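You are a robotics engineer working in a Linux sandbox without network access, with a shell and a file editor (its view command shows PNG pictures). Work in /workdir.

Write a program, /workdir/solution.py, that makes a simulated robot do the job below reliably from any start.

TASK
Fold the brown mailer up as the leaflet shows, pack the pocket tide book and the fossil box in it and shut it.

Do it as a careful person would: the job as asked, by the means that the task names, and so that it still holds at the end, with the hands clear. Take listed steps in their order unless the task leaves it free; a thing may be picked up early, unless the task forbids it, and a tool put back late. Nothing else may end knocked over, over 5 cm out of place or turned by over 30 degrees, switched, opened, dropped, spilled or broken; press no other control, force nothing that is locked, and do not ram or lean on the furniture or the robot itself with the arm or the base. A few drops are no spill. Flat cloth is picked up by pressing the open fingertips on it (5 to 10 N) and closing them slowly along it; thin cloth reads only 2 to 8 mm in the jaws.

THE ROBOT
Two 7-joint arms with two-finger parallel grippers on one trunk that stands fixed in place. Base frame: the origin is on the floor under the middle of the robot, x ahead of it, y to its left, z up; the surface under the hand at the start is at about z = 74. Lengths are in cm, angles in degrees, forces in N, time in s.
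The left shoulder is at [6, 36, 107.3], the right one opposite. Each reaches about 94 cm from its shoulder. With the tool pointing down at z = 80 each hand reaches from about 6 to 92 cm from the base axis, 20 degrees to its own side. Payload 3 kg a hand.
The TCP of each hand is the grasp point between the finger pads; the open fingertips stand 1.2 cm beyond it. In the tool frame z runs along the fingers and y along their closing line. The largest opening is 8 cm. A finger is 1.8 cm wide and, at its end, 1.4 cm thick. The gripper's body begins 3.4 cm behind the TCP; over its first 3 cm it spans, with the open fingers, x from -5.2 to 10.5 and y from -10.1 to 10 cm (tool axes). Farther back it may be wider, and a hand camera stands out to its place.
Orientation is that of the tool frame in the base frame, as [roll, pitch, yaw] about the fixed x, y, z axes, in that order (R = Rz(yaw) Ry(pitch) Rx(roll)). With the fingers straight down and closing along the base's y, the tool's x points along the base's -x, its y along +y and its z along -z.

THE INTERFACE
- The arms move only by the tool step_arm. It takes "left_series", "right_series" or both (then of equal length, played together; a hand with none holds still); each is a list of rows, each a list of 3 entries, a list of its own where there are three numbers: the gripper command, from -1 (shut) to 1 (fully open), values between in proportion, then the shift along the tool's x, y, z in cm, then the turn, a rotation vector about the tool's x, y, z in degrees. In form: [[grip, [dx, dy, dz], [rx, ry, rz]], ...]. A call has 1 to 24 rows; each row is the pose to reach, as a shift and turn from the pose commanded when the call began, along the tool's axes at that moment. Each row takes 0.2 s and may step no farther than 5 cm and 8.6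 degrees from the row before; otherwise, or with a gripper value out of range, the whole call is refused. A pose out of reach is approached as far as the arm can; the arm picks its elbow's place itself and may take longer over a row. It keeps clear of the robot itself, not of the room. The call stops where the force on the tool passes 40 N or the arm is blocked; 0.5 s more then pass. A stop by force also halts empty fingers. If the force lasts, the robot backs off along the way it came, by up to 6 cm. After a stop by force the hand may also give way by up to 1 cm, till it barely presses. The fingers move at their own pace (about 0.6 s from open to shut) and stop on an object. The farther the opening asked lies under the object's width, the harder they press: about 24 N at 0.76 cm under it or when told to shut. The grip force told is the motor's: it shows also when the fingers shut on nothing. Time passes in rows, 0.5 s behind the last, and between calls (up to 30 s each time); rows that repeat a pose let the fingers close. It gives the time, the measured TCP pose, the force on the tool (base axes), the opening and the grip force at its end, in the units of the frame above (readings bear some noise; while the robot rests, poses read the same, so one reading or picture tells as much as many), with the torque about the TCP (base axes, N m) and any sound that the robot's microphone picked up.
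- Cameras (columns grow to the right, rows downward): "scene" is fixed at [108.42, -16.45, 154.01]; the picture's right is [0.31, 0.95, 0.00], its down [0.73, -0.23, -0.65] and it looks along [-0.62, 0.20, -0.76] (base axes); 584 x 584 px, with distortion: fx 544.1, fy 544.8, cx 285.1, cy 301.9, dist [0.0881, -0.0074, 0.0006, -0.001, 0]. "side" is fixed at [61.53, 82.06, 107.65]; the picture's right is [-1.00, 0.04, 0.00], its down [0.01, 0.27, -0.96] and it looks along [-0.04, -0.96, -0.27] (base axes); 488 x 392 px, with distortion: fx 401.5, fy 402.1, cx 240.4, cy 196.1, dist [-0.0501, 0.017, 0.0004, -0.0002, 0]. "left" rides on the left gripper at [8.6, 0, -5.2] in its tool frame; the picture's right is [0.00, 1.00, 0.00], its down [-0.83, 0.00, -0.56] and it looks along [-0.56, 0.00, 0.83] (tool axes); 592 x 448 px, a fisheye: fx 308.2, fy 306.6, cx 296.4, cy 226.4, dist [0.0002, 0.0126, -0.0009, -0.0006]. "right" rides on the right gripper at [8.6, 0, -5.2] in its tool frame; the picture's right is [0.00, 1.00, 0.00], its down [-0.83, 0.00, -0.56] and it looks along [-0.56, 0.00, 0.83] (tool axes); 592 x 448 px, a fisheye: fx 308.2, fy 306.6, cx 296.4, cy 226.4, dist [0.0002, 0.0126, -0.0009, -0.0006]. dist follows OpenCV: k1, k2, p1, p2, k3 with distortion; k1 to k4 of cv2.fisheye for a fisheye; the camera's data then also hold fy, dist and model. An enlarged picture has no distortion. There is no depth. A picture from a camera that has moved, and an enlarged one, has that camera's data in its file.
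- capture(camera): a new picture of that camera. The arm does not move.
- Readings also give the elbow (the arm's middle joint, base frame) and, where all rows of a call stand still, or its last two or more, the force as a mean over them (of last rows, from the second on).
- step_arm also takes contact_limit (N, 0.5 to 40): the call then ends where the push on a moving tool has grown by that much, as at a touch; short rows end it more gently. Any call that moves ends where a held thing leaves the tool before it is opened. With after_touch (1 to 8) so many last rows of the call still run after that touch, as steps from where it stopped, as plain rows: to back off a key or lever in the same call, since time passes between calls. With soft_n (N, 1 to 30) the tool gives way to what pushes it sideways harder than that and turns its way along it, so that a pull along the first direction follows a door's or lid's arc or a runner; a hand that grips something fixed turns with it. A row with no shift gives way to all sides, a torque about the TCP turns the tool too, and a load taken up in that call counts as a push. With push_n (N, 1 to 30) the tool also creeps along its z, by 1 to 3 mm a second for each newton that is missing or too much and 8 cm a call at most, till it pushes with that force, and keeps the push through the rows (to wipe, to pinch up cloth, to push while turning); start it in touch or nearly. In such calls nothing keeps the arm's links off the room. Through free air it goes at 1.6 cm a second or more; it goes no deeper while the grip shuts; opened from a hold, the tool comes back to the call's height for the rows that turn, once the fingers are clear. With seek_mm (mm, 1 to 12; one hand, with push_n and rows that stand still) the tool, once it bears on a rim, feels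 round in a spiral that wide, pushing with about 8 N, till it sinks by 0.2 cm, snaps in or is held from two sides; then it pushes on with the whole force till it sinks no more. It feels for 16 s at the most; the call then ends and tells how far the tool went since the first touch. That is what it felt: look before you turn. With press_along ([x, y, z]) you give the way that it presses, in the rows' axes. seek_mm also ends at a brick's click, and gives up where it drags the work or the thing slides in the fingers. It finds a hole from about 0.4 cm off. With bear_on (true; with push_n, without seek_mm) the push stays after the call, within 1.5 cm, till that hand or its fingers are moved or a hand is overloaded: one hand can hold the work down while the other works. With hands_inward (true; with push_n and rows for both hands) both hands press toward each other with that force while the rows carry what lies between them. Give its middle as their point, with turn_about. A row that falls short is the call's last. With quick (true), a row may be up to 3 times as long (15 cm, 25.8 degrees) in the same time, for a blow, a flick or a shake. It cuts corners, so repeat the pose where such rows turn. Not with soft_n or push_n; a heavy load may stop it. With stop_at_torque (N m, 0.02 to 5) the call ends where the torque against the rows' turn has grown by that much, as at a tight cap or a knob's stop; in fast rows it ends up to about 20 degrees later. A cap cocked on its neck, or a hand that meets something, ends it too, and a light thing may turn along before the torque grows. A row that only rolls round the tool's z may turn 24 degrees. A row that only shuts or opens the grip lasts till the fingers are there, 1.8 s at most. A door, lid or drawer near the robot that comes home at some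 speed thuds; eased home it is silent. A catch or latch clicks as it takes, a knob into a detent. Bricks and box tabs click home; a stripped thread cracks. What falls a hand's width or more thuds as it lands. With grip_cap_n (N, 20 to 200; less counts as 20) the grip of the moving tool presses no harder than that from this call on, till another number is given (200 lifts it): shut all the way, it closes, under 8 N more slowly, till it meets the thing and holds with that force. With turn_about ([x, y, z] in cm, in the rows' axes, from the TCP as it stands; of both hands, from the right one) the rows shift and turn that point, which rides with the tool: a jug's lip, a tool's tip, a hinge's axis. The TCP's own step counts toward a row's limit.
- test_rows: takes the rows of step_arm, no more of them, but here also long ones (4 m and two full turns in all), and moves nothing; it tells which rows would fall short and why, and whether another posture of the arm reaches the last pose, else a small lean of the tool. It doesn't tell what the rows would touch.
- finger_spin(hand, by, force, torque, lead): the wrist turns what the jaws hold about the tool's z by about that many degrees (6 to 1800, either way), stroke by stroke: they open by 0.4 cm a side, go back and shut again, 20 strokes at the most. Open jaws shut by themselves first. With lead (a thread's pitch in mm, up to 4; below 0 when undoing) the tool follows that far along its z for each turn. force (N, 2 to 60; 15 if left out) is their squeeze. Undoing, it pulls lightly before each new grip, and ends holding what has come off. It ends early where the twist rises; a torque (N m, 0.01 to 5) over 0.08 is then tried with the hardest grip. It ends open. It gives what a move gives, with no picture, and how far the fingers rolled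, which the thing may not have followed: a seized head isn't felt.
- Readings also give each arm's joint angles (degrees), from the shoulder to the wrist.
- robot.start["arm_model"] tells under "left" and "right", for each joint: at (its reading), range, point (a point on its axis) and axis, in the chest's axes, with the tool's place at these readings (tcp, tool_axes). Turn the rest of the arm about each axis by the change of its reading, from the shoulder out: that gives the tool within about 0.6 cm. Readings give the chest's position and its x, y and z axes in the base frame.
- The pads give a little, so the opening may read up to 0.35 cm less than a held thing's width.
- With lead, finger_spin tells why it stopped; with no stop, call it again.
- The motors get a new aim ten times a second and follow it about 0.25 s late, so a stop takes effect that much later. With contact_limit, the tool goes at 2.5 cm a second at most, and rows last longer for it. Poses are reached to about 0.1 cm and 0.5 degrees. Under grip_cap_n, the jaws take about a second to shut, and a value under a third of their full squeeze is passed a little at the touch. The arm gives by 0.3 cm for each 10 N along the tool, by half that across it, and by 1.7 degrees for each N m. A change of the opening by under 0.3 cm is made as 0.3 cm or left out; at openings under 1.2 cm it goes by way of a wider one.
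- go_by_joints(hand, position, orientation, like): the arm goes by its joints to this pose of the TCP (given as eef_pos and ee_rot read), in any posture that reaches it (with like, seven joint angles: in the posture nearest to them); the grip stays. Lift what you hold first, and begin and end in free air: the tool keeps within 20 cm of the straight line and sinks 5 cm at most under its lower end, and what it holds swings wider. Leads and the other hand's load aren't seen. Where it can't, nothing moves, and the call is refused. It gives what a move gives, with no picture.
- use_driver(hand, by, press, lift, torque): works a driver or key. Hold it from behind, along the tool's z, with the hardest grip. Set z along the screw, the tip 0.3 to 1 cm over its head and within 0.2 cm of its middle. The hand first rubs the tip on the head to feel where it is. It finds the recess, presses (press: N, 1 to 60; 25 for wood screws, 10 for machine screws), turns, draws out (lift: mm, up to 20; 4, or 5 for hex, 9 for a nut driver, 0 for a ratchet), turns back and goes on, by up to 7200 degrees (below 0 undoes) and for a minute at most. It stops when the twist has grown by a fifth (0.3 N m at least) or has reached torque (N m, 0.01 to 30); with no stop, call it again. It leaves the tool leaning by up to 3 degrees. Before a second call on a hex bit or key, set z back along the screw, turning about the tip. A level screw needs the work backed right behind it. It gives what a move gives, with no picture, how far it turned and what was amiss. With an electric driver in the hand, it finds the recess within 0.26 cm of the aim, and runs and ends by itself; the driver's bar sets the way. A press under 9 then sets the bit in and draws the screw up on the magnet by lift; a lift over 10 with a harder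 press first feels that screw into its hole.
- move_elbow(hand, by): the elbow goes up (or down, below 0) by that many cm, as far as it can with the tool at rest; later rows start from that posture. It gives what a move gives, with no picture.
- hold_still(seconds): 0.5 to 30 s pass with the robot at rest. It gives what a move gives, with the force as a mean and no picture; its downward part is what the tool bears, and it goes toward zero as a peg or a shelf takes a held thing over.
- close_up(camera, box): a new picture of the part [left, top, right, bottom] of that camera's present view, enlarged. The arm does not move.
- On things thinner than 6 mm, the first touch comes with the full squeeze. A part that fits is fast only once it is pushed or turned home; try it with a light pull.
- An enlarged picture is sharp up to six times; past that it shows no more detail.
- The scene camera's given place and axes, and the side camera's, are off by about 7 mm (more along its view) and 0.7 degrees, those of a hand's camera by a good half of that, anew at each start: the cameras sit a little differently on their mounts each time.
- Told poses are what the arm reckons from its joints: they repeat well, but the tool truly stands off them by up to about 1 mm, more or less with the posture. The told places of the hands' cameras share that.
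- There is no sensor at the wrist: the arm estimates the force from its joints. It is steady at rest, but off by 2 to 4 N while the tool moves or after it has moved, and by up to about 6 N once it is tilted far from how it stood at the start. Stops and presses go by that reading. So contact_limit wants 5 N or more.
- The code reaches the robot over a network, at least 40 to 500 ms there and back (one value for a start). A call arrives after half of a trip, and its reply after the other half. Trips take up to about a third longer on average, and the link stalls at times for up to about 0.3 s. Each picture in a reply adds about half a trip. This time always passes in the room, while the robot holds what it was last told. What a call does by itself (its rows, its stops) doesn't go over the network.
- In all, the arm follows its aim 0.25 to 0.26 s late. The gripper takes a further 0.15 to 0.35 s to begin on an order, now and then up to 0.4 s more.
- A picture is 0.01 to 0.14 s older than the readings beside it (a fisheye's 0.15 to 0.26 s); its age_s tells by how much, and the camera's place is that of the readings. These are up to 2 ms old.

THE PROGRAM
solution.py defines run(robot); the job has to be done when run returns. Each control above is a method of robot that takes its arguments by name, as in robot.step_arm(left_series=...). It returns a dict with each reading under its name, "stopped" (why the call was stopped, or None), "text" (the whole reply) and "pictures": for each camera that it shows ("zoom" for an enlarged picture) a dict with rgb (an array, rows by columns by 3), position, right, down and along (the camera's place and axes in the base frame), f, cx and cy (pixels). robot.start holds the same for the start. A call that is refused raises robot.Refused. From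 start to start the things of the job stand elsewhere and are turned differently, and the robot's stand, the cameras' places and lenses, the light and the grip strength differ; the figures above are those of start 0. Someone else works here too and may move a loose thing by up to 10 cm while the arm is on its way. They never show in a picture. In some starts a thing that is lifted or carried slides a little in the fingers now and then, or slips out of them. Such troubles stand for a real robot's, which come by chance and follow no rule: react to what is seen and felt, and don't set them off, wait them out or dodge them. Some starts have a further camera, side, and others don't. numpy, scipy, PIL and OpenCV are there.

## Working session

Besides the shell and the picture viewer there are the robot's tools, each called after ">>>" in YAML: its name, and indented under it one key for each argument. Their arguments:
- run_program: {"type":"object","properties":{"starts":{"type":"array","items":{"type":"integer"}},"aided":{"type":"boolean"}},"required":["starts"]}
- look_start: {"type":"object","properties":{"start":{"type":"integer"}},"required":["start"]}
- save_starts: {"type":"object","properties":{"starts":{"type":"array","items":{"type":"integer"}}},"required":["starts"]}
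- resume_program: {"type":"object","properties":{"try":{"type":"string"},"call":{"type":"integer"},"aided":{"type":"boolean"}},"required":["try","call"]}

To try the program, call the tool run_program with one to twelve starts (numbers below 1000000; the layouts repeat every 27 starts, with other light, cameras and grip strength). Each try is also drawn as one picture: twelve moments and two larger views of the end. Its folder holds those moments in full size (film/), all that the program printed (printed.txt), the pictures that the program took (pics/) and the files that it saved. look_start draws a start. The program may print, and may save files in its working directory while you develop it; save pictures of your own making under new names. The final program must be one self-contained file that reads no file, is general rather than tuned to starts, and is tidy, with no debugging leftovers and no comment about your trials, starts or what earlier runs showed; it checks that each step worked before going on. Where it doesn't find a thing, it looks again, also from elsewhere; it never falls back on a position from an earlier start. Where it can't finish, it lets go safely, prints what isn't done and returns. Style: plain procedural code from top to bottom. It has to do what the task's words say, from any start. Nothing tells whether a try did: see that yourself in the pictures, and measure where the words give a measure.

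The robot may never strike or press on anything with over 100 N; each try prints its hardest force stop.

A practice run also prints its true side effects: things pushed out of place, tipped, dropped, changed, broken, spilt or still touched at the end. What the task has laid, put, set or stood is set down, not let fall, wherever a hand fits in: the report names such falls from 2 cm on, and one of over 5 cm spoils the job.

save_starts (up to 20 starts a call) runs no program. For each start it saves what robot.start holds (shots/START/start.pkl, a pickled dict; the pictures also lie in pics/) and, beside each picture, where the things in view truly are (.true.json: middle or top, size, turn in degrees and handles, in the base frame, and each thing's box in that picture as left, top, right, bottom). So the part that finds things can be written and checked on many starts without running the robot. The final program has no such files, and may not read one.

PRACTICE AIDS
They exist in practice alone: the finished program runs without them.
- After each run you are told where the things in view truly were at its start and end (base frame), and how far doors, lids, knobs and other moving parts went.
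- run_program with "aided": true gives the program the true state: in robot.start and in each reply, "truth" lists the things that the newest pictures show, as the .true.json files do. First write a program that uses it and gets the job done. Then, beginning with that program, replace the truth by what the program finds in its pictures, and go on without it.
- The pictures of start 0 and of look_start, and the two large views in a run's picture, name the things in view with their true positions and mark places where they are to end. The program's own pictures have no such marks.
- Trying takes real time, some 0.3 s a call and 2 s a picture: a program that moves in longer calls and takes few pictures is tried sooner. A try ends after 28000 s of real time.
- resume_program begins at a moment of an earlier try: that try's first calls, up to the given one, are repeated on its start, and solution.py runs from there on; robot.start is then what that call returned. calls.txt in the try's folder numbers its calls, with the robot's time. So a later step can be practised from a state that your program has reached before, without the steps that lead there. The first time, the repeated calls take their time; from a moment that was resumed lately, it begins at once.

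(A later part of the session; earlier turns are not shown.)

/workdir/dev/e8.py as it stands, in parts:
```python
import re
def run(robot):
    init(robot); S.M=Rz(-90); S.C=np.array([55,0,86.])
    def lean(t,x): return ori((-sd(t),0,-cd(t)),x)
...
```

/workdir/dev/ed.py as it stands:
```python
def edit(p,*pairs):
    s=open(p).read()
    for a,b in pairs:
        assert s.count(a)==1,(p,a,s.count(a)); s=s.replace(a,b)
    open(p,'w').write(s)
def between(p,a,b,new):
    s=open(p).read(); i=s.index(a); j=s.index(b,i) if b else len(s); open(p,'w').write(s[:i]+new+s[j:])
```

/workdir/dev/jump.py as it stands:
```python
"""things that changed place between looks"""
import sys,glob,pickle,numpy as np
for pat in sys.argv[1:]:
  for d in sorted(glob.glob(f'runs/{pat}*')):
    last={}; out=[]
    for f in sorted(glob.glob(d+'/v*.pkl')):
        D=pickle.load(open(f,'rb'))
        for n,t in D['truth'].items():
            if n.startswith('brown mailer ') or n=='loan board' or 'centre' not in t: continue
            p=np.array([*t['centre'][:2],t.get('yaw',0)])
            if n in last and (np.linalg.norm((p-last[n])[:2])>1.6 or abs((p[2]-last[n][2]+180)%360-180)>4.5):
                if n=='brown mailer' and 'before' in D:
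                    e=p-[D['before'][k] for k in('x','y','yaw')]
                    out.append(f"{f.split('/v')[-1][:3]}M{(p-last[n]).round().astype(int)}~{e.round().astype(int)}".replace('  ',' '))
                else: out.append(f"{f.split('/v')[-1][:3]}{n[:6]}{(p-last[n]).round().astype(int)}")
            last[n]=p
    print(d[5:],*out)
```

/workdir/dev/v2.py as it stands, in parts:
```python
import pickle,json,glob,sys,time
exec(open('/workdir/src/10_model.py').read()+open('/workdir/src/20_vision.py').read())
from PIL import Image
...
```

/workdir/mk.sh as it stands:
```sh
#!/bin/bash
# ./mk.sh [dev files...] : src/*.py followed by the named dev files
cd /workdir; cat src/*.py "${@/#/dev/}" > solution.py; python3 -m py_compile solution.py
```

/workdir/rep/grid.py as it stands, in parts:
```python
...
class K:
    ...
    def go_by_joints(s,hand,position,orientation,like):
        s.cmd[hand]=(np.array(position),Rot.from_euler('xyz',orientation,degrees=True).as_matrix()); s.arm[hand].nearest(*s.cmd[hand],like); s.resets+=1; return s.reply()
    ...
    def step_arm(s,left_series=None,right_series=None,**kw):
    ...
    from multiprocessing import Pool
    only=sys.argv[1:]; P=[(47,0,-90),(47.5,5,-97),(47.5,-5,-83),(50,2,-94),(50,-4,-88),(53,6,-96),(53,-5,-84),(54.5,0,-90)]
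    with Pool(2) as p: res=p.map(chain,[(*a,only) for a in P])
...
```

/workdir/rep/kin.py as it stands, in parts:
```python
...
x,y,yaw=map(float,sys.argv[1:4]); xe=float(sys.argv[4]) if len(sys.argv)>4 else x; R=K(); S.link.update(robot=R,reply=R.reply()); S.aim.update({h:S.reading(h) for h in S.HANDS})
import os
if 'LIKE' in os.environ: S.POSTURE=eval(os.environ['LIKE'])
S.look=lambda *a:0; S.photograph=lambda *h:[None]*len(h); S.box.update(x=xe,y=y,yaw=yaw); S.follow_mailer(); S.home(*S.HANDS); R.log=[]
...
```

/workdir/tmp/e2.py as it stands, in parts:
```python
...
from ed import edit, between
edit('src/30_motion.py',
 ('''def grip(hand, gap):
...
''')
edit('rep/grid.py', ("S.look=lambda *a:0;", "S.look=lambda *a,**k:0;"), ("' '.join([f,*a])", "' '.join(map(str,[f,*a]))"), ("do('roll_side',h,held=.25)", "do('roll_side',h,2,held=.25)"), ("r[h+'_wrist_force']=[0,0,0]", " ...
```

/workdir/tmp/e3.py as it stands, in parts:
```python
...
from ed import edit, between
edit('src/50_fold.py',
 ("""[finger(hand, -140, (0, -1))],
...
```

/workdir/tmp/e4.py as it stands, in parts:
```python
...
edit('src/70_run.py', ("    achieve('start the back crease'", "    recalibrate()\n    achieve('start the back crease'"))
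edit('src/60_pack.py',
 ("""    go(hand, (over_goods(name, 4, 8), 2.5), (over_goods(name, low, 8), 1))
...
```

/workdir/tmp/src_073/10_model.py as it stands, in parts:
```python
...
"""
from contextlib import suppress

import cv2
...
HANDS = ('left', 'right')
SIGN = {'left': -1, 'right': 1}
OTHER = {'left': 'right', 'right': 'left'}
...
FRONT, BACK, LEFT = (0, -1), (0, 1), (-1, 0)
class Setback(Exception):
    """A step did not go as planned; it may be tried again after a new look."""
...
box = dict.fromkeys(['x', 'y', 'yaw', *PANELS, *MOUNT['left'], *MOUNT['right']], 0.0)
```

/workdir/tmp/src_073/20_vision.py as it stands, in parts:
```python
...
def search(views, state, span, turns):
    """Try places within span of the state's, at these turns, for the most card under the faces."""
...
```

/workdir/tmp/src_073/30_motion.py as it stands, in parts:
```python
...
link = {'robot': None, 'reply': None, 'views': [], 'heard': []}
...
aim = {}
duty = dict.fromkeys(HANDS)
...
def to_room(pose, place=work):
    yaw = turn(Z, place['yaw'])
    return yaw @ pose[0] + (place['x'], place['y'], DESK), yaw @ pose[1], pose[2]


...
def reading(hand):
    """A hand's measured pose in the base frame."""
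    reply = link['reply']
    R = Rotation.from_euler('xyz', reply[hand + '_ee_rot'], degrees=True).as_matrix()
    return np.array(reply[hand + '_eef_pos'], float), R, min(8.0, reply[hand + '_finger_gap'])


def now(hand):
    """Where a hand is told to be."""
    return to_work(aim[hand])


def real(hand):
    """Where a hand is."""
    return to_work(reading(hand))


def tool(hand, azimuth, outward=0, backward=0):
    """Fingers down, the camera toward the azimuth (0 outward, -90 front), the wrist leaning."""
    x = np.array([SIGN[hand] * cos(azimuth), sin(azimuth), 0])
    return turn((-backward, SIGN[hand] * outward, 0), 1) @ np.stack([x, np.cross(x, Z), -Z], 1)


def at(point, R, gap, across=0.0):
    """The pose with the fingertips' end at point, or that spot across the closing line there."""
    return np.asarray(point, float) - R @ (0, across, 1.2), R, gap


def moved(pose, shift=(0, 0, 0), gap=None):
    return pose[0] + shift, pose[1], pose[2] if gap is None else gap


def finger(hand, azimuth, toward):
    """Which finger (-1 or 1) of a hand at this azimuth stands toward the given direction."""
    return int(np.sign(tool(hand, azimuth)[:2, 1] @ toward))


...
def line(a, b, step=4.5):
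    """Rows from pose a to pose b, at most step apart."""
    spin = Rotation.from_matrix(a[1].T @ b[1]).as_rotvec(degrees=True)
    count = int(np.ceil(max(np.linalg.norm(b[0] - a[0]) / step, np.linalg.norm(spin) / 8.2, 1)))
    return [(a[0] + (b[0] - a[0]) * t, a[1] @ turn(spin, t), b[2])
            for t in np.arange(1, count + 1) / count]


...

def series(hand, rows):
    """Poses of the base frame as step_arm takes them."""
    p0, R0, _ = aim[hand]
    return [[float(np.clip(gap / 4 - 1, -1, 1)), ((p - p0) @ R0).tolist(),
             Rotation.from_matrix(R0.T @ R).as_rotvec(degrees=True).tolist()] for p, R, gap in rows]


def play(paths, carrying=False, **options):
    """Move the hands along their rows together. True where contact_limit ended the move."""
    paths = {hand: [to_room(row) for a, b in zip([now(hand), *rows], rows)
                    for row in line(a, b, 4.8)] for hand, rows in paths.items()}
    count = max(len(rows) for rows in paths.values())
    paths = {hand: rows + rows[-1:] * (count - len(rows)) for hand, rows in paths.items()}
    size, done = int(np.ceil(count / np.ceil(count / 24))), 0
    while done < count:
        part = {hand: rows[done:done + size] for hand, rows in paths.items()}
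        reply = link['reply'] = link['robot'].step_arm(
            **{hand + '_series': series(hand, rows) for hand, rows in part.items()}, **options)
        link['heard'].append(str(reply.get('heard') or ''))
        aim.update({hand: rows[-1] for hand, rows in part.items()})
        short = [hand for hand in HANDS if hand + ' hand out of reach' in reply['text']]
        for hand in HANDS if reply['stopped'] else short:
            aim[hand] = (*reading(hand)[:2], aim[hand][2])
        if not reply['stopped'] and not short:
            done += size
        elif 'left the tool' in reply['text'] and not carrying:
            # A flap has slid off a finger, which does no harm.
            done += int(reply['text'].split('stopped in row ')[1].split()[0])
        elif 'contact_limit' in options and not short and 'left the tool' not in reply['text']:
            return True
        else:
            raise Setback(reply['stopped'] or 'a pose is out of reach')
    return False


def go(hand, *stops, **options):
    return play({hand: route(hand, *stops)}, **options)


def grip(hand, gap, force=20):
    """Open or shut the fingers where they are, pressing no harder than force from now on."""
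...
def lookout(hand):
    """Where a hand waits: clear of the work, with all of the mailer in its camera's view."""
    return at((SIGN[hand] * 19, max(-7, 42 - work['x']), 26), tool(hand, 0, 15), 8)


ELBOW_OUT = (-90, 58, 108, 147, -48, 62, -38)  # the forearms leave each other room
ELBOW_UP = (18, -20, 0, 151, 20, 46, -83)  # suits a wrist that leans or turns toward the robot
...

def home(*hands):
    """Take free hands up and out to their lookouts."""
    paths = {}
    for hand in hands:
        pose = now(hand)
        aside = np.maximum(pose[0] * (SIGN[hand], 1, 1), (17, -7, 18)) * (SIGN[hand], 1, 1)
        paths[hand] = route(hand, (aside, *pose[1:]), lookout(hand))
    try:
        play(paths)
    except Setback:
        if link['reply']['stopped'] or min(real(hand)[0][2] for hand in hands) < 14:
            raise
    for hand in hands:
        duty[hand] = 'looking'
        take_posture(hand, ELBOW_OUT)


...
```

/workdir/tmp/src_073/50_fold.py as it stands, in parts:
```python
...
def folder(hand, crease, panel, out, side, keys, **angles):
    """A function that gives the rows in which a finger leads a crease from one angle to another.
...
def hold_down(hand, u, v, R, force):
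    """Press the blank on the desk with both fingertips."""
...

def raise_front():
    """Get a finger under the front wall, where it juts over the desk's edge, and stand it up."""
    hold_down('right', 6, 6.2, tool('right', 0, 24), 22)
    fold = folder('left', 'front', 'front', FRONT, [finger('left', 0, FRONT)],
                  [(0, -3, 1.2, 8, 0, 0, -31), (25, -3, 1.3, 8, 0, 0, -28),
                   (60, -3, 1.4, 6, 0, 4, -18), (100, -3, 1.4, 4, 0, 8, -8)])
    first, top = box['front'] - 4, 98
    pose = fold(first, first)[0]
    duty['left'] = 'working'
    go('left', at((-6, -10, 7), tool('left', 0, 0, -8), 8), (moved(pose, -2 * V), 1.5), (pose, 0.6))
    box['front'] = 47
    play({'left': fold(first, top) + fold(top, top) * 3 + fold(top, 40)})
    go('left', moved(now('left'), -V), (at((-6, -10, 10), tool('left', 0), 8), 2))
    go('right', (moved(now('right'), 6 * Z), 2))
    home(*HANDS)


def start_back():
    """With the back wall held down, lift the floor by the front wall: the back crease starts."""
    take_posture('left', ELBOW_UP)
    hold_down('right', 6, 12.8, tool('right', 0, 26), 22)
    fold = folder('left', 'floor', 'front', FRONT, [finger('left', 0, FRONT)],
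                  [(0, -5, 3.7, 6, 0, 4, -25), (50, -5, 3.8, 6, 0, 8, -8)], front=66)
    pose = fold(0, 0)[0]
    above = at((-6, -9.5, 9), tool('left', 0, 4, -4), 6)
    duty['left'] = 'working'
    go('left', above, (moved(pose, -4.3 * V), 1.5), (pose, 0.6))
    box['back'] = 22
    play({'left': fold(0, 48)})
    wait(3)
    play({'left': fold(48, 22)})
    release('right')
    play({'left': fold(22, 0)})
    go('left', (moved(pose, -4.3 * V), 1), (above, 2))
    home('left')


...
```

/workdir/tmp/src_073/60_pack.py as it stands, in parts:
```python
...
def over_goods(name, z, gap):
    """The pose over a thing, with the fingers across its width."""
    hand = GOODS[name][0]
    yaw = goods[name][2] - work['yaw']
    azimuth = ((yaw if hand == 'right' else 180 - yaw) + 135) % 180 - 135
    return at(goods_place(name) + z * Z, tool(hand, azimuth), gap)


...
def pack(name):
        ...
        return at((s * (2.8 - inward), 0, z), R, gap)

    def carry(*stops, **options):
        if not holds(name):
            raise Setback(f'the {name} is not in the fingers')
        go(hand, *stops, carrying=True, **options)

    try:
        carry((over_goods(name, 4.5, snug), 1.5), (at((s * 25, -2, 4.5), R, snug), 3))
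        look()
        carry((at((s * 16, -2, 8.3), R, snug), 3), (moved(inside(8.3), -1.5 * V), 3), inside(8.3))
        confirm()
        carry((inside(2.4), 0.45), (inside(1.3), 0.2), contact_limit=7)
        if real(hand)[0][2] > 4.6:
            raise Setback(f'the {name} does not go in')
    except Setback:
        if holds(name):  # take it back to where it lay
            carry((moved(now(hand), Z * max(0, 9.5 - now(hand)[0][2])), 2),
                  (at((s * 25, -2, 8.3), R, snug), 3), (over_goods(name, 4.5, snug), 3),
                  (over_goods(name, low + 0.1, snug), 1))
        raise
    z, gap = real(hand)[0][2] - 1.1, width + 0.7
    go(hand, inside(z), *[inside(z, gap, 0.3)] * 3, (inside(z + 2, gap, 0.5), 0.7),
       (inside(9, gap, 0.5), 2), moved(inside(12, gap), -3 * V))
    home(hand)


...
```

```bash
cd /workdir && cat > tmp/e.py <<'E'
import sys; sys.path.insert(0,'dev')
from ed import *
edit('src/10_model.py',("from contextlib import suppress\n","import re\nfrom contextlib import suppress\n"))
between('src/30_motion.py','def series','def go(','''def series(hand, rows):
    """Rows of poses as step_arm takes them."""
    p0, R0, _ = now(hand)
    return [[float(np.clip(gap / 4 - 1, -1, 1)), ((p - p0) @ R0).tolist(),
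             Rotation.from_matrix(R0.T @ R).as_rotvec(degrees=True).tolist()] for p, R, gap in rows]


def send(paths, options):
    """One call of step_arm, with as many rows as it takes. Returns the rows that are left."""
    paths = {hand: [row for a, b in zip([now(hand), *rows], rows) for row in line(a, b, 4.8)]
             for hand, rows in paths.items()}
    count = max(len(rows) for rows in paths.values())
    paths = {hand: rows + rows[-1:] * (count - len(rows)) for hand, rows in paths.items()}
    size = int(np.ceil(count / np.ceil(count / 24)))
    reply = link['reply'] = link['robot'].step_arm(
        **{hand + '_series': series(hand, rows[:size]) for hand, rows in paths.items()}, **options)
    link['heard'].append(str(reply.get('heard') or ''))
    ended = re.search(r'(?:stopped in|the arm can:) row (\\d+)', reply['text'])
    played = int(np.clip(int(ended[1]), 1, size)) if ended else size
    aim.update({hand: to_room(rows[played - 1]) for hand, rows in paths.items()})
    for hand in HANDS:
        if reply['stopped'] or hand + ' hand out of reach' in reply['text']:
            aim[hand] = (*reading(hand)[:2], aim[hand][2])
    return {hand: rows[played:] for hand, rows in paths.items()}


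def play(paths, carrying=False, **options):
    """Move the hands along their rows together. True where contact_limit ended the move."""
    while any(paths.values()):
        paths = send(paths, options)
        text, stopped = link['reply']['text'], link['reply']['stopped']
        near_misses = re.findall(r'short by 0\\.\\d+ cm and [0-3]\\.\\d+ degrees', text)
        if text.count('hand out of reach') > len(near_misses):
            raise Setback('a pose is out of reach')
        if 'left the tool' in text:
            if carrying:  # otherwise a flap has slid off a finger, which does no harm
                raise Setback('it has slipped out of the fingers')
        elif stopped and 'contact_limit' in options:
            return True
        elif stopped:
            raise Setback(stopped)
    return False


''')
between('src/30_motion.py','ELBOW_OUT = ','def home','''ELBOW_OUT = (-90, 60, 124, 138, -37, 76, -39)  # the forearms leave each other room
ELBOW_UP = (18, -29, 2, 139, 15, 65, -78)  # suits a wrist that leans or turns toward the robot


def take_posture(hand, joints):
    """Have a free arm at its lookout, in the posture nearest to these joint angles.

    The hand swings wide in a change of posture, so that is made high above the mailer.
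    """
    off = np.abs(np.subtract(link['reply'][hand + '_joint angles'], joints)[:2]).max()
    if off < 25 and np.linalg.norm(real(hand)[0] - lookout(hand)[0]) < 1:
        return
    high = moved(lookout(hand), 12 * Z)
    with suppress(Setback):
        go(hand, moved(now(hand), Z * (high[0][2] - now(hand)[0][2])))
    position, R, _ = to_room(high)
    with suppress(link['robot'].Refused):
        link['reply'] = link['robot'].go_by_joints(
            hand=hand, position=position.tolist(), like=list(joints),
            orientation=Rotation.from_matrix(R).as_euler('xyz', degrees=True).tolist())
        aim[hand] = (*reading(hand)[:2], aim[hand][2])
    with suppress(Setback):
        go(hand, lookout(hand))


''')
between('src/50_fold.py','def raise_front','def start_back','''def raise_front():
    """Get a finger under the front wall, where it juts over the desk's edge, and stand it up."""
    hand = 'right' if box['y'] > 3 else 'left'  # the arm with more room in front of its shoulder
    other, s = OTHER[hand], SIGN[hand]
    hold_down(other, -s * 6, 6.2, tool(other, 0, 24), 22)
    fold = folder(hand, 'front', 'front', FRONT, [finger(hand, 0, FRONT)],
                  [(0, s * 3, 1.2, 8, 0, 0, -31), (25, s * 3, 1.3, 8, 0, 0, -28),
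                   (60, s * 3, 1.4, 6, 0, 4, -18), (100, s * 3, 1.4, 4, 0, 8, -8)])
    first, top = box['front'] - 4, 98
    pose, above = fold(first, first)[0], at((s * 6, -10, 7), tool(hand, 0, 0, -8), 8)
    duty[hand] = 'working'
    go(hand, above, (moved(pose, -2 * V), 1.5), (pose, 0.6))
    box['front'] = 47
    play({hand: fold(first, top) + fold(top, top) * 3 + fold(top, 40)})
    go(hand, moved(now(hand), -V), (at((s * 6, -10, 10), tool(hand, 0), 8), 2))
    go(other, (moved(now(other), 6 * Z), 2))
    home(*HANDS)


''')
edit('src/60_pack.py',
("""    try:
        carry((over_goods(name, 4.5, snug), 1.5), (at((s * 25, -2, 4.5), R, snug), 3))
""","""    # It is carried low as far as it can be, and wide of the lid.
    lifted, beside = over_goods(name, 4.5, snug), at((s * 25, -2, 4.5), R, snug)
    wide = moved(lifted, s * U * max(0, 25 - s * lifted[0][0]))
    try:
        carry((lifted, 1.5), (wide, 3), (beside, 3))
"""),
("""                  (at((s * 25, -2, 8.3), R, snug), 3), (over_goods(name, 4.5, snug), 3),
                  (over_goods(name, low + 0.1, snug), 1))
""","""                  (moved(beside, 3.8 * Z), 3), (wide, 3), (lifted, 3),
                  (over_goods(name, low + 0.1, snug), 1))
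"""))
s=open('rep/grid.py').read().replace("only=sys.argv[1:]; P=[","import os\n    only=sys.argv[1:]; P=eval(os.environ['P']) if 'P' in os.environ else [");open('rep/grid.py','w').write(s)
E
python3 tmp/e.py; python3 rep/same.py tmp/src_073 | cut -c1-170; P="[(58,0,-90),(60,8,-90),(50,12,-90),(50,-12,-90),(42,0,-90),(43,8,-90),(50,0,-70),(50,0,-110)]" python3 rep/grid.py | cut -c1-250
```

```text
start_back CALLS DIFFER 14 18 [(0, ('gbj', 'left'), (10,), ('step{}', 'left'), (3, 7))]
fold_ear left front CALLS DIFFER 9 13 [(0, ('gbj', 'left'), (10,), ('step{}', 'left'), (3, 7))]
fold_ear right front CALLS DIFFER 11 15 [(0, ('gbj', 'right'), (10,), ('step{}', 'right'), (3, 7))]
right_wall back CALLS DIFFER 8 12 [(0, ('gbj', 'left'), (10,), ('step{}', 'left'), (3, 7))]
right_wall front CALLS DIFFER 8 12 [(0, ('gbj', 'left'), (10,), ('step{}', 'left'), (3, 7))]
pack tide book CALLS DIFFER 11 11 [(4, ('step{}', 'left'), (9, 7), ('step{}', 'left'), (10, 7))]
pack fossil box CALLS DIFFER 11 11 [(4, ('step{}', 'right'), (10, 7), ('step{}', 'right'), (11, 7))]
fold_wing left CALLS DIFFER 14 18 [(0, ('gbj', 'left'), (10,), ('step{}', 'left'), (3, 7))]
fold_wing right CALLS DIFFER 18 22 [(4, ('gbj', 'right'), (10,), ('step{}', 'right'), (3, 7))]
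compared 23
raise_front            lim  25rJ2  21lJ2  22lJ4  22rJ4  12lJ4  20lJ4  13lJ4  12rJ4 | q2 -48 | arms 5.7 block~palm
start_back             lim  21rJ2  15rJ2   2lJ6  21rJ4   6lJ4   1lJ4  11lJ4   9lJ6 | q2 -42 | arms 9.1 palm~palm
raise_back             lim  16lJ2  14lJ2  21lJ2  19rJ4  13rJ3  20lJ4  13lJ4   5rJ3 | q2 -31 | arms 4.5 palm~fore
overbend_front         lim  30rJ2  29rJ2  15lJ4  21rJ4   0lJ3   5lJ4   1lJ3  12rJ4 | q2 -37 | arms 6.3 block~block
overbend_back          lim  20lJ2   0lJ4  20lJ4  18lJ2  20lJ4  18lJ4  12lJ4  20lJ2 | q2 -17 | arms 0.4 palm~palm P0:c1 reach left 1.6 P1:c9 reach left 25.1
fold_ear left back     lim  19lJ2  15lJ2  13lJ2  29lJ6  11lJ4  11lJ4  11lJ4  28lJ2 | q2 -61 | arms 6.1 palm~block
fold_ear left front    lim  30lJ4  30lJ4  11lJ4  11lJ7   0lJ7   0lJ7   7lJ3  27lJ4 | q2 -41 | arms 6.7 palm~block
fold_ear right back    lim  20rJ2  18rJ2  23lJ4  20rJ4  18rJ4  17lJ4  13lJ4  11rJ4 | q2 -51 | arms 6.6 block~palm
fold_ear right front   lim  29rJ4  39rJ7   9rJ7   8rJ7   0rJ7   0rJ7  25rJ4   8rJ3 | q2 -41 | arms 7.1 block~palm
straighten_wall back   lim  29lJ4  26lJ6   9lJ6  16lJ7   7lJ4   5lJ4   8lJ4  21lJ6 | q2 -42 | arms 9.8 l6~block
straighten_wall front  lim  30lJ4  30lJ4  11lJ4  28lJ4   8lJ4   3lJ4  11lJ4  27lJ4 | q2 -44 | arms 17.1 l6~block
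raise_side left        lim  29rJ2  29rJ2  22lJ4  19rJ4  12lJ4  10rJ6   7lJ4   0rJ6 | q2 -42 | arms 3.9 palm~block
roll_side left 2       lim  33rJ2  32rJ2  21lJ4  19rJ4   7rJ4  14rJ4   8lJ4   8rJ6 | q2 -43 | arms 3.1 palm~palm
raise_side right       lim  26lJ2  34lJ4  19lJ4  21rJ4  11rJ4  11lJ4   0lJ6   8rJ4 | q2 -42 | arms 3.9 block~palm
roll_side right 2      lim  33lJ2  34lJ4  19lJ4  21rJ4   7lJ4   7lJ4   4lJ4   8rJ4 | q2 -43 | arms 3.1 palm~palm
pack tide book         lim  37lJ4  38lJ4  20lJ4  31lJ4  16lJ4  14lJ4  13lJ4  34lJ4 | q2 -48 | arms 11.6 J~block
pack fossil box        lim  35rJ4  37rJ2  30rJ4  20rJ4  17rJ4  23rJ4  35rJ2  14rJ4 | q2 10 | arms 11.6 block~J
fold_wing left         lim  27rJ4  29rJ7  15rJ7  10rJ4  11rJ4  17lJ4   8lJ4  12rJ4 | q2 -42 | arms 6.9 palm~palm
fold_wing right        lim  25rJ4  29rJ7  12lJ4  11rJ4   1rJ4   5lJ4  11lJ4   8rJ4 | q2 -42 | arms 6.9 palm~palm
crease_tuck            lim  26lJ4  28lJ4  12lJ4  16lJ7   7lJ4   3lJ4  11lJ4  12rJ4 | q2 -45 | arms 2.7 J~J
shut_lid               lim  30rJ2   0rJ4  30rJ2  21rJ4  15rJ4  23rJ4  36rJ2  13rJ4 | q2 20 | arms 1.4 palm~J P1:c10 reach right 22.8
```

```bash
cd /workdir && ./mk.sh hook.py main.py
```

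```text
(no output)
```

>>> run_program:
  starts: [9,10,11,12,35]
  aided: true

```text
start 9: the program ran to its end; ended at 987 s after 507 calls; force stops 0; side effects: none; picture: runs/075_start9/film.png
truly, at the start (base frame, cm): brown mailer middle [54.8, 12.2, 74.1], turned -63.0 degrees; pocket tide book middle [58.2, 41.6, 75.6], turned -156.0 degrees; brown mailer inside top [55.2, 12.4, 74.3], turned -63.0 degrees; fossil box middle [70.1, -19.3, 75.6], turned -134.0 degrees; brown mailer left inner wall middle [46.5, 28.5, 74.1], turned to 0.0 degrees (shut 90.0, open 0.0); brown mailer left wall top middle [48.0, 25.6, 74.1], turned to 0.0 degrees (shut 90.0, open 0.0); brown mailer left outer wall middle [49.5, 22.7, 74.1], turned to -0.0 degrees (shut 90.0, open 0.0); brown mailer left back ear middle [57.4, 25.8, 74.1], turned to 0.0 degrees (shut 90.0, open 0.0); brown mailer left front ear middle [42.3, 18.1, 74.1], turned to -0.0 degrees (shut 90.0, open 0.0); brown mailer right inner wall middle [63.1, -4.2, 74.1], turned to 0.0 degrees (shut 90.0, open 0.0); loan board middle [70.1, -19.3, 74.4], turned 129.0 degrees; loan board middle [58.2, 41.6, 74.4], turned 120.0 degrees; brown mailer right front ear middle [52.2, -1.4, 74.1], turned to -0.0 degrees (shut 90.0, open 0.0); brown mailer right wall top middle [61.6, -1.3, 74.1], turned to 0.0 degrees (shut 90.0, open 0.0); brown mailer left lid wing middle [65.6, 28.7, 74.1], turned to 0.0 degrees (shut 90.0, open 0.0); brown mailer right outer wall middle [60.1, 1.7, 74.1], turned to -0.0 degrees (shut 90.0, open 0.0)
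truly, at the end (base frame, cm): brown mailer middle [48.5, 2.2, 74.1], turned -94.0 degrees; pocket tide book middle [48.7, 4.7, 75.1], turned 176.0 degrees; brown mailer inside top [48.9, 2.1, 74.3], turned -94.0 degrees; fossil box middle [48.3, -0.8, 75.1], turned 177.0 degrees; brown mailer left wall top middle [49.0, 10.7, 80.1], turned to 81.7 degrees (shut 90.0, open 0.0); brown mailer right wall top middle [47.9, -6.3, 80.1], turned to 80.2 degrees (shut 90.0, open 0.0); brown mailer left front ear middle [45.8, 10.9, 77.0], turned to 89.5 degrees (shut 90.0, open 0.0); brown mailer right front ear middle [44.7, -6.1, 77.0], turned to 89.5 degrees (shut 90.0, open 0.0); brown mailer left outer wall middle [49.0, 11.0, 77.1], turned to 89.6 degrees (shut 90.0, open 0.0); brown mailer left lid wing middle [49.0, 9.8, 77.7], turned to 91.0 degrees (shut 90.0, open 0.0); brown mailer right outer wall middle [47.9, -6.7, 77.1], turned to 89.6 degrees (shut 90.0, open 0.0); brown mailer right lid wing middle [48.0, -5.5, 77.6], turned to 91.1 degrees (shut 90.0, open 0.0); brown mailer left inner wall middle [49.0, 10.3, 77.2], turned to 97.5 degrees (shut 90.0, open 0.0); brown mailer right inner wall middle [47.9, -6.0, 77.3], turned to 99.0 degrees (shut 90.0, open 0.0); brown mailer left back ear middle [52.1, 10.5, 76.9], turned to 89.5 degrees (shut 90.0, open 0.0); brown mailer right back ear middle [51.0, -6.5, 76.9], turned to 89.5 degrees (shut 90.0, open 0.0)
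truly, parts that move: brown mailer left inner wall turns from 90 (shut) to 0 (open) degrees: 0 at the start, 0 to 109.1 on the way, 97.5 at the end; brown mailer left wall top turns from 90 (shut) to 0 (open) degrees: 0 at the start, -0.4 to 98.9 on the way, 81.7 at the end; brown mailer left outer wall turns from 90 (shut) to 0 (open) degrees: -0 at the start, -0 to 90.5 on the way, 89.6 at the end; brown mailer left back ear turns from 90 (shut) to 0 (open) degrees: 0 at the start, -46.6 to 164.8 on the way, 89.5 at the end; brown mailer left front ear turns from 90 (shut) to 0 (open) degrees: -0 at the start, -27.8 to 169.7 on the way, 89.5 at the end; brown mailer right inner wall turns from 90 (shut) to 0 (open) degrees: 0 at the start, 0 to 107.8 on the way, 99 at the end; brown mailer right front ear turns from 90 (shut) to 0 (open) degrees: -0 at the start, -27.8 to 172 on the way, 89.5 at the end; brown mailer right wall top turns from 90 (shut) to 0 (open) degrees: 0 at the start, -0.4 to 98.8 on the way, 80.2 at the end

start 10: the program ran to its end; ended at 1007 s after 509 calls; force stops 0; side effects: none; picture: runs/075_start10/film.png
truly, at the start (base frame, cm): brown mailer middle [56.3, 3.2, 74.1], turned -84.0 degrees; pocket tide book middle [69.4, 36.0, 75.6], turned -130.0 degrees; brown mailer inside top [56.7, 3.2, 74.3], turned -84.0 degrees; fossil box middle [69.2, -28.3, 75.6], turned 57.0 degrees; brown mailer left front ear middle [46.7, 13.2, 74.1], turned to -0.0 degrees (shut 90.0, open 0.0); brown mailer left inner wall middle [54.4, 21.4, 74.1], turned to 0.0 degrees (shut 90.0, open 0.0); brown mailer left wall top middle [54.7, 18.2, 74.1], turned to 0.0 degrees (shut 90.0, open 0.0); brown mailer left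 outer wall middle [55.1, 14.9, 74.1], turned to -0.0 degrees (shut 90.0, open 0.0); brown mailer left back ear middle [63.6, 15.0, 74.1], turned to 0.0 degrees (shut 90.0, open 0.0); brown mailer front wall middle [47.8, 2.2, 74.1], turned to 0.0 degrees (shut 90.0, open 0.0); brown mailer back wall middle [64.9, 4.1, 74.1], turned to -0.0 degrees (shut 90.0, open 0.0); brown mailer left lid wing middle [72.3, 14.8, 74.1], turned to 0.0 degrees (shut 90.0, open 0.0); loan board middle [69.4, 36.0, 74.4], turned 146.0 degrees; brown mailer right front ear middle [49.1, -8.7, 74.1], turned to -0.0 degrees (shut 90.0, open 0.0); brown mailer lid middle [73.3, 5.0, 74.1], turned to -0.0 degrees (shut 90.0, open 0.0); brown mailer right outer wall middle [57.6, -8.6, 74.1], turned to -0.0 degrees (shut 90.0, open 0.0)
truly, at the end (base frame, cm): brown mailer middle [48.0, 0.6, 74.1], turned -91.0 degrees; pocket tide book middle [48.2, 3.3, 75.1], turned -2.0 degrees; brown mailer inside top [48.4, 0.6, 74.3], turned -91.0 degrees; fossil box middle [48.0, -2.2, 75.1], turned -1.0 degrees; brown mailer right wall top middle [47.8, -7.9, 80.1], turned to 80.9 degrees (shut 90.0, open 0.0); brown mailer left wall top middle [48.2, 9.1, 80.1], turned to 80.9 degrees (shut 90.0, open 0.0); brown mailer right front ear middle [44.6, -7.8, 77.0], turned to 89.5 degrees (shut 90.0, open 0.0); brown mailer left front ear middle [45.0, 9.2, 77.0], turned to 89.5 degrees (shut 90.0, open 0.0); brown mailer right outer wall middle [47.7, -8.3, 77.1], turned to 89.6 degrees (shut 90.0, open 0.0); brown mailer left outer wall middle [48.2, 9.4, 77.1], turned to 89.6 degrees (shut 90.0, open 0.0); brown mailer right lid wing middle [47.8, -7.0, 77.7], turned to 91.7 degrees (shut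 90.0, open 0.0); brown mailer left lid wing middle [48.2, 8.2, 77.7], turned to 92.1 degrees (shut 90.0, open 0.0); brown mailer right inner wall middle [47.8, -7.5, 77.3], turned to 98.4 degrees (shut 90.0, open 0.0); brown mailer left inner wall middle [48.2, 8.7, 77.3], turned to 98.3 degrees (shut 90.0, open 0.0); brown mailer left back ear middle [51.3, 9.0, 76.9], turned to 89.5 degrees (shut 90.0, open 0.0); brown mailer right back ear middle [50.8, -8.0, 76.9], turned to 89.5 degrees (shut 90.0, open 0.0)
truly, parts that move: brown mailer left front ear turns from 90 (shut) to 0 (open) degrees: -0 at the start, -27.8 to 170 on the way, 89.5 at the end; brown mailer left inner wall turns from 90 (shut) to 0 (open) degrees: 0 at the start, 0 to 108.7 on the way, 98.3 at the end; brown mailer left wall top turns from 90 (shut) to 0 (open) degrees: 0 at the start, -0.4 to 98.9 on the way, 80.9 at the end; brown mailer left outer wall turns from 90 (shut) to 0 (open) degrees: -0 at the start, -0 to 90.4 on the way, 89.6 at the end; brown mailer left back ear turns from 90 (shut) to 0 (open) degrees: 0 at the start, -43.4 to 164.5 on the way, 89.5 at the end; brown mailer front wall turns from 90 (shut) to 0 (open) degrees: 0 at the start, 0 to 148.3 on the way, 89.2 at the end; brown mailer back wall turns from 90 (shut) to 0 (open) degrees: -0 at the start, -0 to 151.9 on the way, 91.2 at the end; brown mailer left lid wing turns from 90 (shut) to 0 (open) degrees: 0 at the start, 0 to 167.9 on the way, 92.1 at the end

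start 11: the program ran to its end; ended at 1093 s after 511 calls; force stops 0; side effects: none; picture: runs/075_start11/film.png
truly, at the start (base frame, cm): brown mailer middle [53.6, 12.6, 74.1], turned -94.0 degrees; pocket tide book middle [70.4, 34.1, 75.6], turned 110.0 degrees; brown mailer inside top [54.0, 12.5, 74.3], turned -94.0 degrees; fossil box middle [69.0, -18.8, 75.6], turned 17.0 degrees; brown mailer left inner wall middle [54.9, 30.8, 74.1], turned to 0.0 degrees (shut 90.0, open 0.0); loan board middle [69.0, -18.8, 74.4], turned -80.0 degrees; brown mailer left wall top middle [54.7, 27.6, 74.1], turned to 0.0 degrees (shut 90.0, open 0.0); loan board middle [70.4, 34.1, 74.4], turned 26.0 degrees; brown mailer left outer wall middle [54.5, 24.3, 74.1], turned to -0.0 degrees (shut 90.0, open 0.0); brown mailer left back ear middle [62.9, 22.9, 74.1], turned to 0.0 degrees (shut 90.0, open 0.0); brown mailer left front ear middle [46.0, 24.1, 74.1], turned to -0.0 degrees (shut 90.0, open 0.0); brown mailer right inner wall middle [52.3, -5.7, 74.1], turned to 0.0 degrees (shut 90.0, open 0.0); brown mailer right wall top middle [52.5, -2.5, 74.1], turned to 0.0 degrees (shut 90.0, open 0.0); brown mailer right back ear middle [61.3, 1.0, 74.1], turned to 0.0 degrees (shut 90.0, open 0.0); brown mailer right outer wall middle [52.8, 0.8, 74.1], turned to -0.0 degrees (shut 90.0, open 0.0); brown mailer left lid wing middle [71.4, 21.2, 74.1], turned to 0.0 degrees (shut 90.0, open 0.0)
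truly, at the end (base frame, cm): brown mailer middle [48.6, 1.6, 74.1], turned -92.0 degrees; pocket tide book middle [48.6, 4.4, 75.1], turned 178.0 degrees; brown mailer inside top [49.0, 1.5, 74.3], turned -92.0 degrees; fossil box middle [48.5, -1.3, 75.1], turned -2.0 degrees; brown mailer left wall top middle [49.0, 10.1, 80.1], turned to 81.2 degrees (shut 90.0, open 0.0); brown mailer right wall top middle [48.3, -7.0, 80.1], turned to 80.6 degrees (shut 90.0, open 0.0); brown mailer left front ear middle [45.8, 10.2, 77.0], turned to 89.5 degrees (shut 90.0, open 0.0); brown mailer right front ear middle [45.1, -6.8, 77.0], turned to 89.5 degrees (shut 90.0, open 0.0); brown mailer left outer wall middle [49.0, 10.4, 77.1], turned to 89.6 degrees (shut 90.0, open 0.0); brown mailer left lid wing middle [49.0, 9.2, 77.7], turned to 91.6 degrees (shut 90.0, open 0.0); brown mailer right outer wall middle [48.2, -7.3, 77.1], turned to 89.6 degrees (shut 90.0, open 0.0); brown mailer right lid wing middle [48.4, -6.1, 77.6], turned to 91.2 degrees (shut 90.0, open 0.0); brown mailer left inner wall middle [49.0, 9.7, 77.3], turned to 98.1 degrees (shut 90.0, open 0.0); brown mailer right inner wall middle [48.3, -6.6, 77.3], turned to 98.6 degrees (shut 90.0, open 0.0); brown mailer left back ear middle [52.1, 9.9, 76.9], turned to 89.5 degrees (shut 90.0, open 0.0); brown mailer right back ear middle [51.4, -7.1, 76.9], turned to 89.5 degrees (shut 90.0, open 0.0)
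truly, parts that move: brown mailer left inner wall turns from 90 (shut) to 0 (open) degrees: 0 at the start, 0 to 109.2 on the way, 98.1 at the end; brown mailer left wall top turns from 90 (shut) to 0 (open) degrees: 0 at the start, -0.4 to 99 on the way, 81.2 at the end; brown mailer left outer wall turns from 90 (shut) to 0 (open) degrees: -0 at the start, -0 to 90.5 on the way, 89.6 at the end; brown mailer left back ear turns from 90 (shut) to 0 (open) degrees: 0 at the start, -45 to 163.3 on the way, 89.5 at the end; brown mailer left front ear turns from 90 (shut) to 0 (open) degrees: -0 at the start, -21.1 to 171.9 on the way, 89.5 at the end; brown mailer right inner wall turns from 90 (shut) to 0 (open) degrees: 0 at the start, 0 to 107.6 on the way, 98.6 at the end; brown mailer right wall top turns from 90 (shut) to 0 (open) degrees: 0 at the start, -0.4 to 98.9 on the way, 80.6 at the end; brown mailer right back ear turns from 90 (shut) to 0 (open) degrees: 0 at the start, -45 to 170.2 on the way, 89.5 at the end

start 12: the program ran to its end; ended at 1045 s after 507 calls; force stops 0; side effects: none; picture: runs/075_start12/film.png
truly, at the start (base frame, cm): brown mailer middle [50.1, 5.9, 74.1], turned -96.0 degrees; pocket tide book middle [56.7, 35.7, 75.6], turned 145.0 degrees; brown mailer inside top [50.5, 5.9, 74.3], turned -96.0 degrees; fossil box middle [61.5, -22.2, 75.6], turned 71.0 degrees; loan board middle [56.7, 35.7, 74.4], turned 61.0 degrees; brown mailer left inner wall middle [52.0, 24.1, 74.1], turned to 0.0 degrees (shut 90.0, open 0.0); brown mailer left wall top middle [51.6, 20.9, 74.1], turned to 0.0 degrees (shut 90.0, open 0.0); loan board middle [61.5, -22.2, 74.4], turned -26.0 degrees; brown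 mailer left outer wall middle [51.3, 17.7, 74.1], turned to -0.0 degrees (shut 90.0, open 0.0); brown mailer left front ear middle [42.8, 17.7, 74.1], turned to -0.0 degrees (shut 90.0, open 0.0); brown mailer right inner wall middle [48.3, -12.3, 74.1], turned to 0.0 degrees (shut 90.0, open 0.0); brown mailer left back ear middle [59.6, 16.0, 74.1], turned to 0.0 degrees (shut 90.0, open 0.0); brown mailer right wall top middle [48.6, -9.1, 74.1], turned to 0.0 degrees (shut 90.0, open 0.0); brown mailer right back ear middle [57.4, -5.9, 74.1], turned to 0.0 degrees (shut 90.0, open 0.0); brown mailer right outer wall middle [48.9, -5.8, 74.1], turned to -0.0 degrees (shut 90.0, open 0.0); brown mailer right lid wing middle [66.2, -5.6, 74.1], turned to 0.0 degrees (shut 90.0, open 0.0)
truly, at the end (base frame, cm): brown mailer middle [47.3, 1.2, 74.1], turned -93.0 degrees; pocket tide book middle [47.6, 4.0, 75.1], turned 177.0 degrees; brown mailer inside top [47.7, 1.2, 74.3], turned -93.0 degrees; fossil box middle [47.3, -1.7, 75.1], turned -3.0 degrees; brown mailer left wall top middle [47.8, 9.7, 80.1], turned to 80.8 degrees (shut 90.0, open 0.0); brown mailer right wall top middle [46.9, -7.3, 80.1], turned to 80.9 degrees (shut 90.0, open 0.0); brown mailer left front ear middle [44.6, 9.9, 77.0], turned to 89.5 degrees (shut 90.0, open 0.0); brown mailer left outer wall middle [47.8, 10.1, 77.1], turned to 89.6 degrees (shut 90.0, open 0.0); brown mailer right front ear middle [43.7, -7.1, 77.0], turned to 89.5 degrees (shut 90.0, open 0.0); brown mailer left lid wing middle [47.8, 8.9, 77.7], turned to 91.2 degrees (shut 90.0, open 0.0); brown mailer left inner wall middle [47.7, 9.3, 77.3], turned to 98.4 degrees (shut 90.0, open 0.0); brown mailer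 right outer wall middle [46.9, -7.6, 77.1], turned to 89.6 degrees (shut 90.0, open 0.0); brown mailer right lid wing middle [47.0, -6.4, 77.6], turned to 91.0 degrees (shut 90.0, open 0.0); brown mailer right inner wall middle [46.9, -6.9, 77.3], turned to 98.3 degrees (shut 90.0, open 0.0); brown mailer left back ear middle [50.9, 9.6, 76.9], turned to 89.5 degrees (shut 90.0, open 0.0); brown mailer right back ear middle [50.0, -7.4, 76.9], turned to 89.5 degrees (shut 90.0, open 0.0)
truly, parts that move: brown mailer left inner wall turns from 90 (shut) to 0 (open) degrees: 0 at the start, 0 to 110.2 on the way, 98.4 at the end; brown mailer left wall top turns from 90 (shut) to 0 (open) degrees: 0 at the start, -0.4 to 98.6 on the way, 80.8 at the end; brown mailer left outer wall turns from 90 (shut) to 0 (open) degrees: -0 at the start, -0 to 90.5 on the way, 89.6 at the end; brown mailer left front ear turns from 90 (shut) to 0 (open) degrees: -0 at the start, -27.8 to 170.7 on the way, 89.5 at the end; brown mailer right inner wall turns from 90 (shut) to 0 (open) degrees: 0 at the start, 0 to 108.3 on the way, 98.3 at the end; brown mailer left back ear turns from 90 (shut) to 0 (open) degrees: 0 at the start, -47.5 to 163.4 on the way, 89.5 at the end; brown mailer right wall top turns from 90 (shut) to 0 (open) degrees: 0 at the start, -0.4 to 98.8 on the way, 80.9 at the end; brown mailer right back ear turns from 90 (shut) to 0 (open) degrees: 0 at the start, -47.5 to 168.9 on the way, 89.5 at the end

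start 35: the program ran to its end; ended at 1008 s after 527 calls; force stops 0; side effects: none; picture: runs/075_start35/film.png
truly, at the start (base frame, cm): brown mailer middle [48.7, 18.8, 74.1], turned -94.0 degrees; pocket tide book middle [62.6, 46.0, 75.6], turned -9.0 degrees; brown mailer inside top [49.1, 18.8, 74.3], turned -94.0 degrees; fossil box middle [64.3, -10.2, 75.6], turned -139.0 degrees; brown mailer right back ear middle [56.3, 7.3, 74.1], turned to 0.0 degrees (shut 90.0, open 0.0); brown mailer right inner wall middle [47.3, 0.6, 74.1], turned to 0.0 degrees (shut 90.0, open 0.0); brown mailer right wall top middle [47.6, 3.8, 74.1], turned to 0.0 degrees (shut 90.0, open 0.0); brown mailer right outer wall middle [47.8, 7.1, 74.1], turned to -0.0 degrees (shut 90.0, open 0.0); brown mailer right lid wing middle [65.0, 7.8, 74.1], turned to 0.0 degrees (shut 90.0, open 0.0); loan board middle [64.3, -10.2, 74.4], turned 124.0 degrees; brown mailer right front ear middle [39.4, 8.5, 74.1], turned to -0.0 degrees (shut 90.0, open 0.0); brown mailer back wall middle [57.3, 18.2, 74.1], turned to -0.0 degrees (shut 90.0, open 0.0); brown mailer lid middle [65.7, 17.6, 74.1], turned to -0.0 degrees (shut 90.0, open 0.0); brown mailer front wall middle [40.1, 19.4, 74.1], turned to 0.0 degrees (shut 90.0, open 0.0); brown mailer tuck flap middle [73.7, 17.0, 74.1], turned to -0.0 degrees (shut 90.0, open 0.0); brown mailer left back ear middle [57.9, 29.2, 74.1], turned to 0.0 degrees (shut 90.0, open 0.0)
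truly, at the end (base frame, cm): brown mailer middle [48.8, 9.3, 74.1], turned -89.0 degrees; pocket tide book middle [48.9, 11.8, 75.1], turned 1.0 degrees; brown mailer inside top [49.2, 9.3, 74.3], turned -89.0 degrees; fossil box middle [48.9, 6.3, 75.1], turned -179.0 degrees; brown mailer left wall top middle [48.6, 17.8, 80.1], turned to 81.0 degrees (shut 90.0, open 0.0); brown mailer right wall top middle [49.0, 0.7, 80.1], turned to 80.9 degrees (shut 90.0, open 0.0); brown mailer left front ear middle [45.4, 17.7, 77.0], turned to 89.5 degrees (shut 90.0, open 0.0); brown mailer right front ear middle [45.8, 0.7, 77.0], turned to 89.5 degrees (shut 90.0, open 0.0); brown mailer left outer wall middle [48.6, 18.1, 77.1], turned to 89.6 degrees (shut 90.0, open 0.0); brown mailer left lid wing middle [48.7, 16.9, 77.7], turned to 91.9 degrees (shut 90.0, open 0.0); brown mailer right outer wall middle [49.0, 0.4, 77.1], turned to 89.6 degrees (shut 90.0, open 0.0); brown mailer left inner wall middle [48.6, 17.4, 77.3], turned to 98.2 degrees (shut 90.0, open 0.0); brown mailer right lid wing middle [49.0, 1.7, 77.7], turned to 92.8 degrees (shut 90.0, open 0.0); brown mailer right inner wall middle [49.0, 1.1, 77.3], turned to 98.3 degrees (shut 90.0, open 0.0); brown mailer left back ear middle [51.7, 17.8, 76.9], turned to 89.5 degrees (shut 90.0, open 0.0); brown mailer right back ear middle [52.1, 0.8, 76.9], turned to 89.5 degrees (shut 90.0, open 0.0)
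truly, parts that move: brown mailer right back ear turns from 90 (shut) to 0 (open) degrees: 0 at the start, -46.5 to 169.9 on the way, 89.5 at the end; brown mailer right inner wall turns from 90 (shut) to 0 (open) degrees: 0 at the start, 0 to 110.1 on the way, 98.3 at the end; brown mailer right wall top turns from 90 (shut) to 0 (open) degrees: 0 at the start, -0.4 to 98.9 on the way, 80.9 at the end; brown mailer right outer wall turns from 90 (shut) to 0 (open) degrees: -0 at the start, -1.8 to 90.5 on the way, 89.6 at the end; brown mailer right lid wing turns from 90 (shut) to 0 (open) degrees: 0 at the start, 0 to 166.5 on the way, 92.8 at the end; brown mailer right front ear turns from 90 (shut) to 0 (open) degrees: -0 at the start, -27.8 to 172 on the way, 89.5 at the end; brown mailer back wall turns from 90 (shut) to 0 (open) degrees: -0 at the start, -0 to 152.7 on the way, 91.3 at the end; brown mailer lid turns from 90 (shut) to 0 (open) degrees: -0 at the start, -1.2 to 91.5 on the way, 91.5 at the end
```

```bash
cd /workdir; python3 sm.py 075 170; python3 dev/jump.py 075 | tr ' ' '\n' | tr '\n' ' ' | sed 's/075_/\n075_/g' | cut -c1-330
```

```text
== runs/075_start10
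  [0 t33 cal] (56.3,3.2,-84) e(0.01,-0.02,0.1)  q0.99
> shut the lid c494 t=962
The mailer is folded, packed and shut.
DONE 1006.1
  worst [0.11, 0.22, 0.7] lowest q 0.62 slides 3
== runs/075_start11
  [0 t35 cal] (53.6,12.6,-94) e(0.08,-0.15,-0.2)  q0.90
> set the front wall upright c131 t=244
  [13 t288 l] (50.9,2.1,-94) e(0.12,-0.10,0.7) f=87(-2) LfE=-9(-6) RfE=-9(-6) q0.93
> set the back wall upright c148 t=289
  [14 t326 l] (50.8,2.2,-93) e(0.03,-0.19,-0.1) b=91(+1) RfE=-9(-6) q0.77
  [15 t328 ll] (50.8,2.2,-93) e(0.05,-0.14,-0.1) RfE=-9(-6) q0.81
> fold the left back ear in c166 t=335
  [16 t359 ll] (50.8,2.2,-93) e(-0.07,-0.14,-0.2) b=73(-0) LbE=89(-0) RfE=-9(-6) q0.85
> fold the left front ear in c178 t=366
  [17 t410 ll] (50.8,2.2,-93) e(-0.08,-0.13,-0.2) f=74(+2) LfE=94(-1) RfE=-9(-6) q0.86
> shut the lid c496 t=1045
The mailer is folded, packed and shut.
DONE 1092.2
  worst [0.12, 0.25, 0.8] lowest q 0.62 slides 3
== runs/075_start12
  [0 t32 cal] (50.1,5.9,-96) e(0.01,-0.12,0.3)  q0.94
> shut the lid c492 t=1000
The mailer is folded, packed and shut.
DONE 1044.6
  worst [0.17, 0.29, 0.8] lowest q 0.62 slides 3
== runs/075_start35
  [0 t32 cal] (48.7,18.8,-94) e(0.03,-0.04,-0.2)  q0.81
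> slide the blank over the desk's edge c30 t=43
  !! c36 left hand out of reach, approached as far as the arm can: row 2 (row 2: joint 5, 6 at its end (1 is at the shoulder); short by 0.5 cm and 0.0 degrees)
  !! c37 left hand out of reach, approached as far as the arm can: row 1 (row 1: joint 5, 6 at its end (1 is at the shoulder); short by 3.7 cm and 7.0 degrees)
  !! c38 left hand out of reach, approached as far as the arm can: row 1 (row 1: joint 5, 6 at its end (1 is at the shoulder); short by 4.1 cm and 0.0 degrees)
> lock the right side c361 t=688
  !! c367 stopped in row 3 (right hand): the held thing left the tool; the commanded pose is now the measured one
> shut the lid c511 t=964
  !! c518 stopped in row 18 (right hand): the held thing left the tool; the commanded pose is now the measured one
  !! c519 stopped in row 6 (right hand): the held thing left the tool; the commanded pose is now the measured one
The mailer is folded, packed and shut.
DONE 1008.1
  worst [0.11, 0.21, 0.8] lowest q 0.67 slides 4
== runs/075_start9
  [0 t34 cal] (54.8,12.2,-63) e(0.07,-0.09,-0.2)  q0.84
> shut the lid c492 t=944
The mailer is folded, packed and shut.
DONE 987.1
  worst [0.11, 0.21, 0.5] lowest q 0.66 slides 3

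075_start10 001M[-10 -3 -4]~[0 0 1] 005M[4 0 0]~[0 0 0] 037pocket[-20 -11 128] 038pocket[  1 -22   0] 041fossil[-22   4 -59] 042fossil[ 3 22  0] 053M[-2 0 1]~[-2 0 1] 053pocket[-2  0  0] 053fossil[-2  0  0] 
075_start11 001M[ -6 -10  7]~[0 0 1] 002M[-2 -2 -2]~[0 0 0] 005M[4 1 0]~[0 0 0] 037pocket[-22  -7  67] 038pocket[  1 -22   0] 041fossil[-22  -4 -20] 042fossil[ 3 22  0] 
075_start12 001M[-8 -5 6]~[0 0 0] 002M[-2 0 0]~[0 0 0] 005M[8 1 0]~[0 0 0] 037pocket[-8 -9 31] 038pocket[  1 -22   0] 041fossil[-16  -1 -74] 042fossil[ 3 22  0] 
075_start35 001M[ -6 -10  6]~[0 0 1] 002M[-2 -1 0]~[0 0 0] 005M[7 2 0]~[0 0 0] 038pocket[-15 -11   9] 039pocket[  2 -22   0] 042fossil[-17  -5 -39] 043fossil[  2  22 360] 
075_start9 001M[ -7 -12 -23]~[0 0 0] 002M[-2 0 -4]~[0 0 0] 005M[ 4 2 -2]~[0 0 0] 037pocket[ -8 -14 332] 038pocket[  0 -22   0] 041fossil[-24  -3 310] 042fossil[ 4 22  0] 053fossil[-2  0  1] 
```

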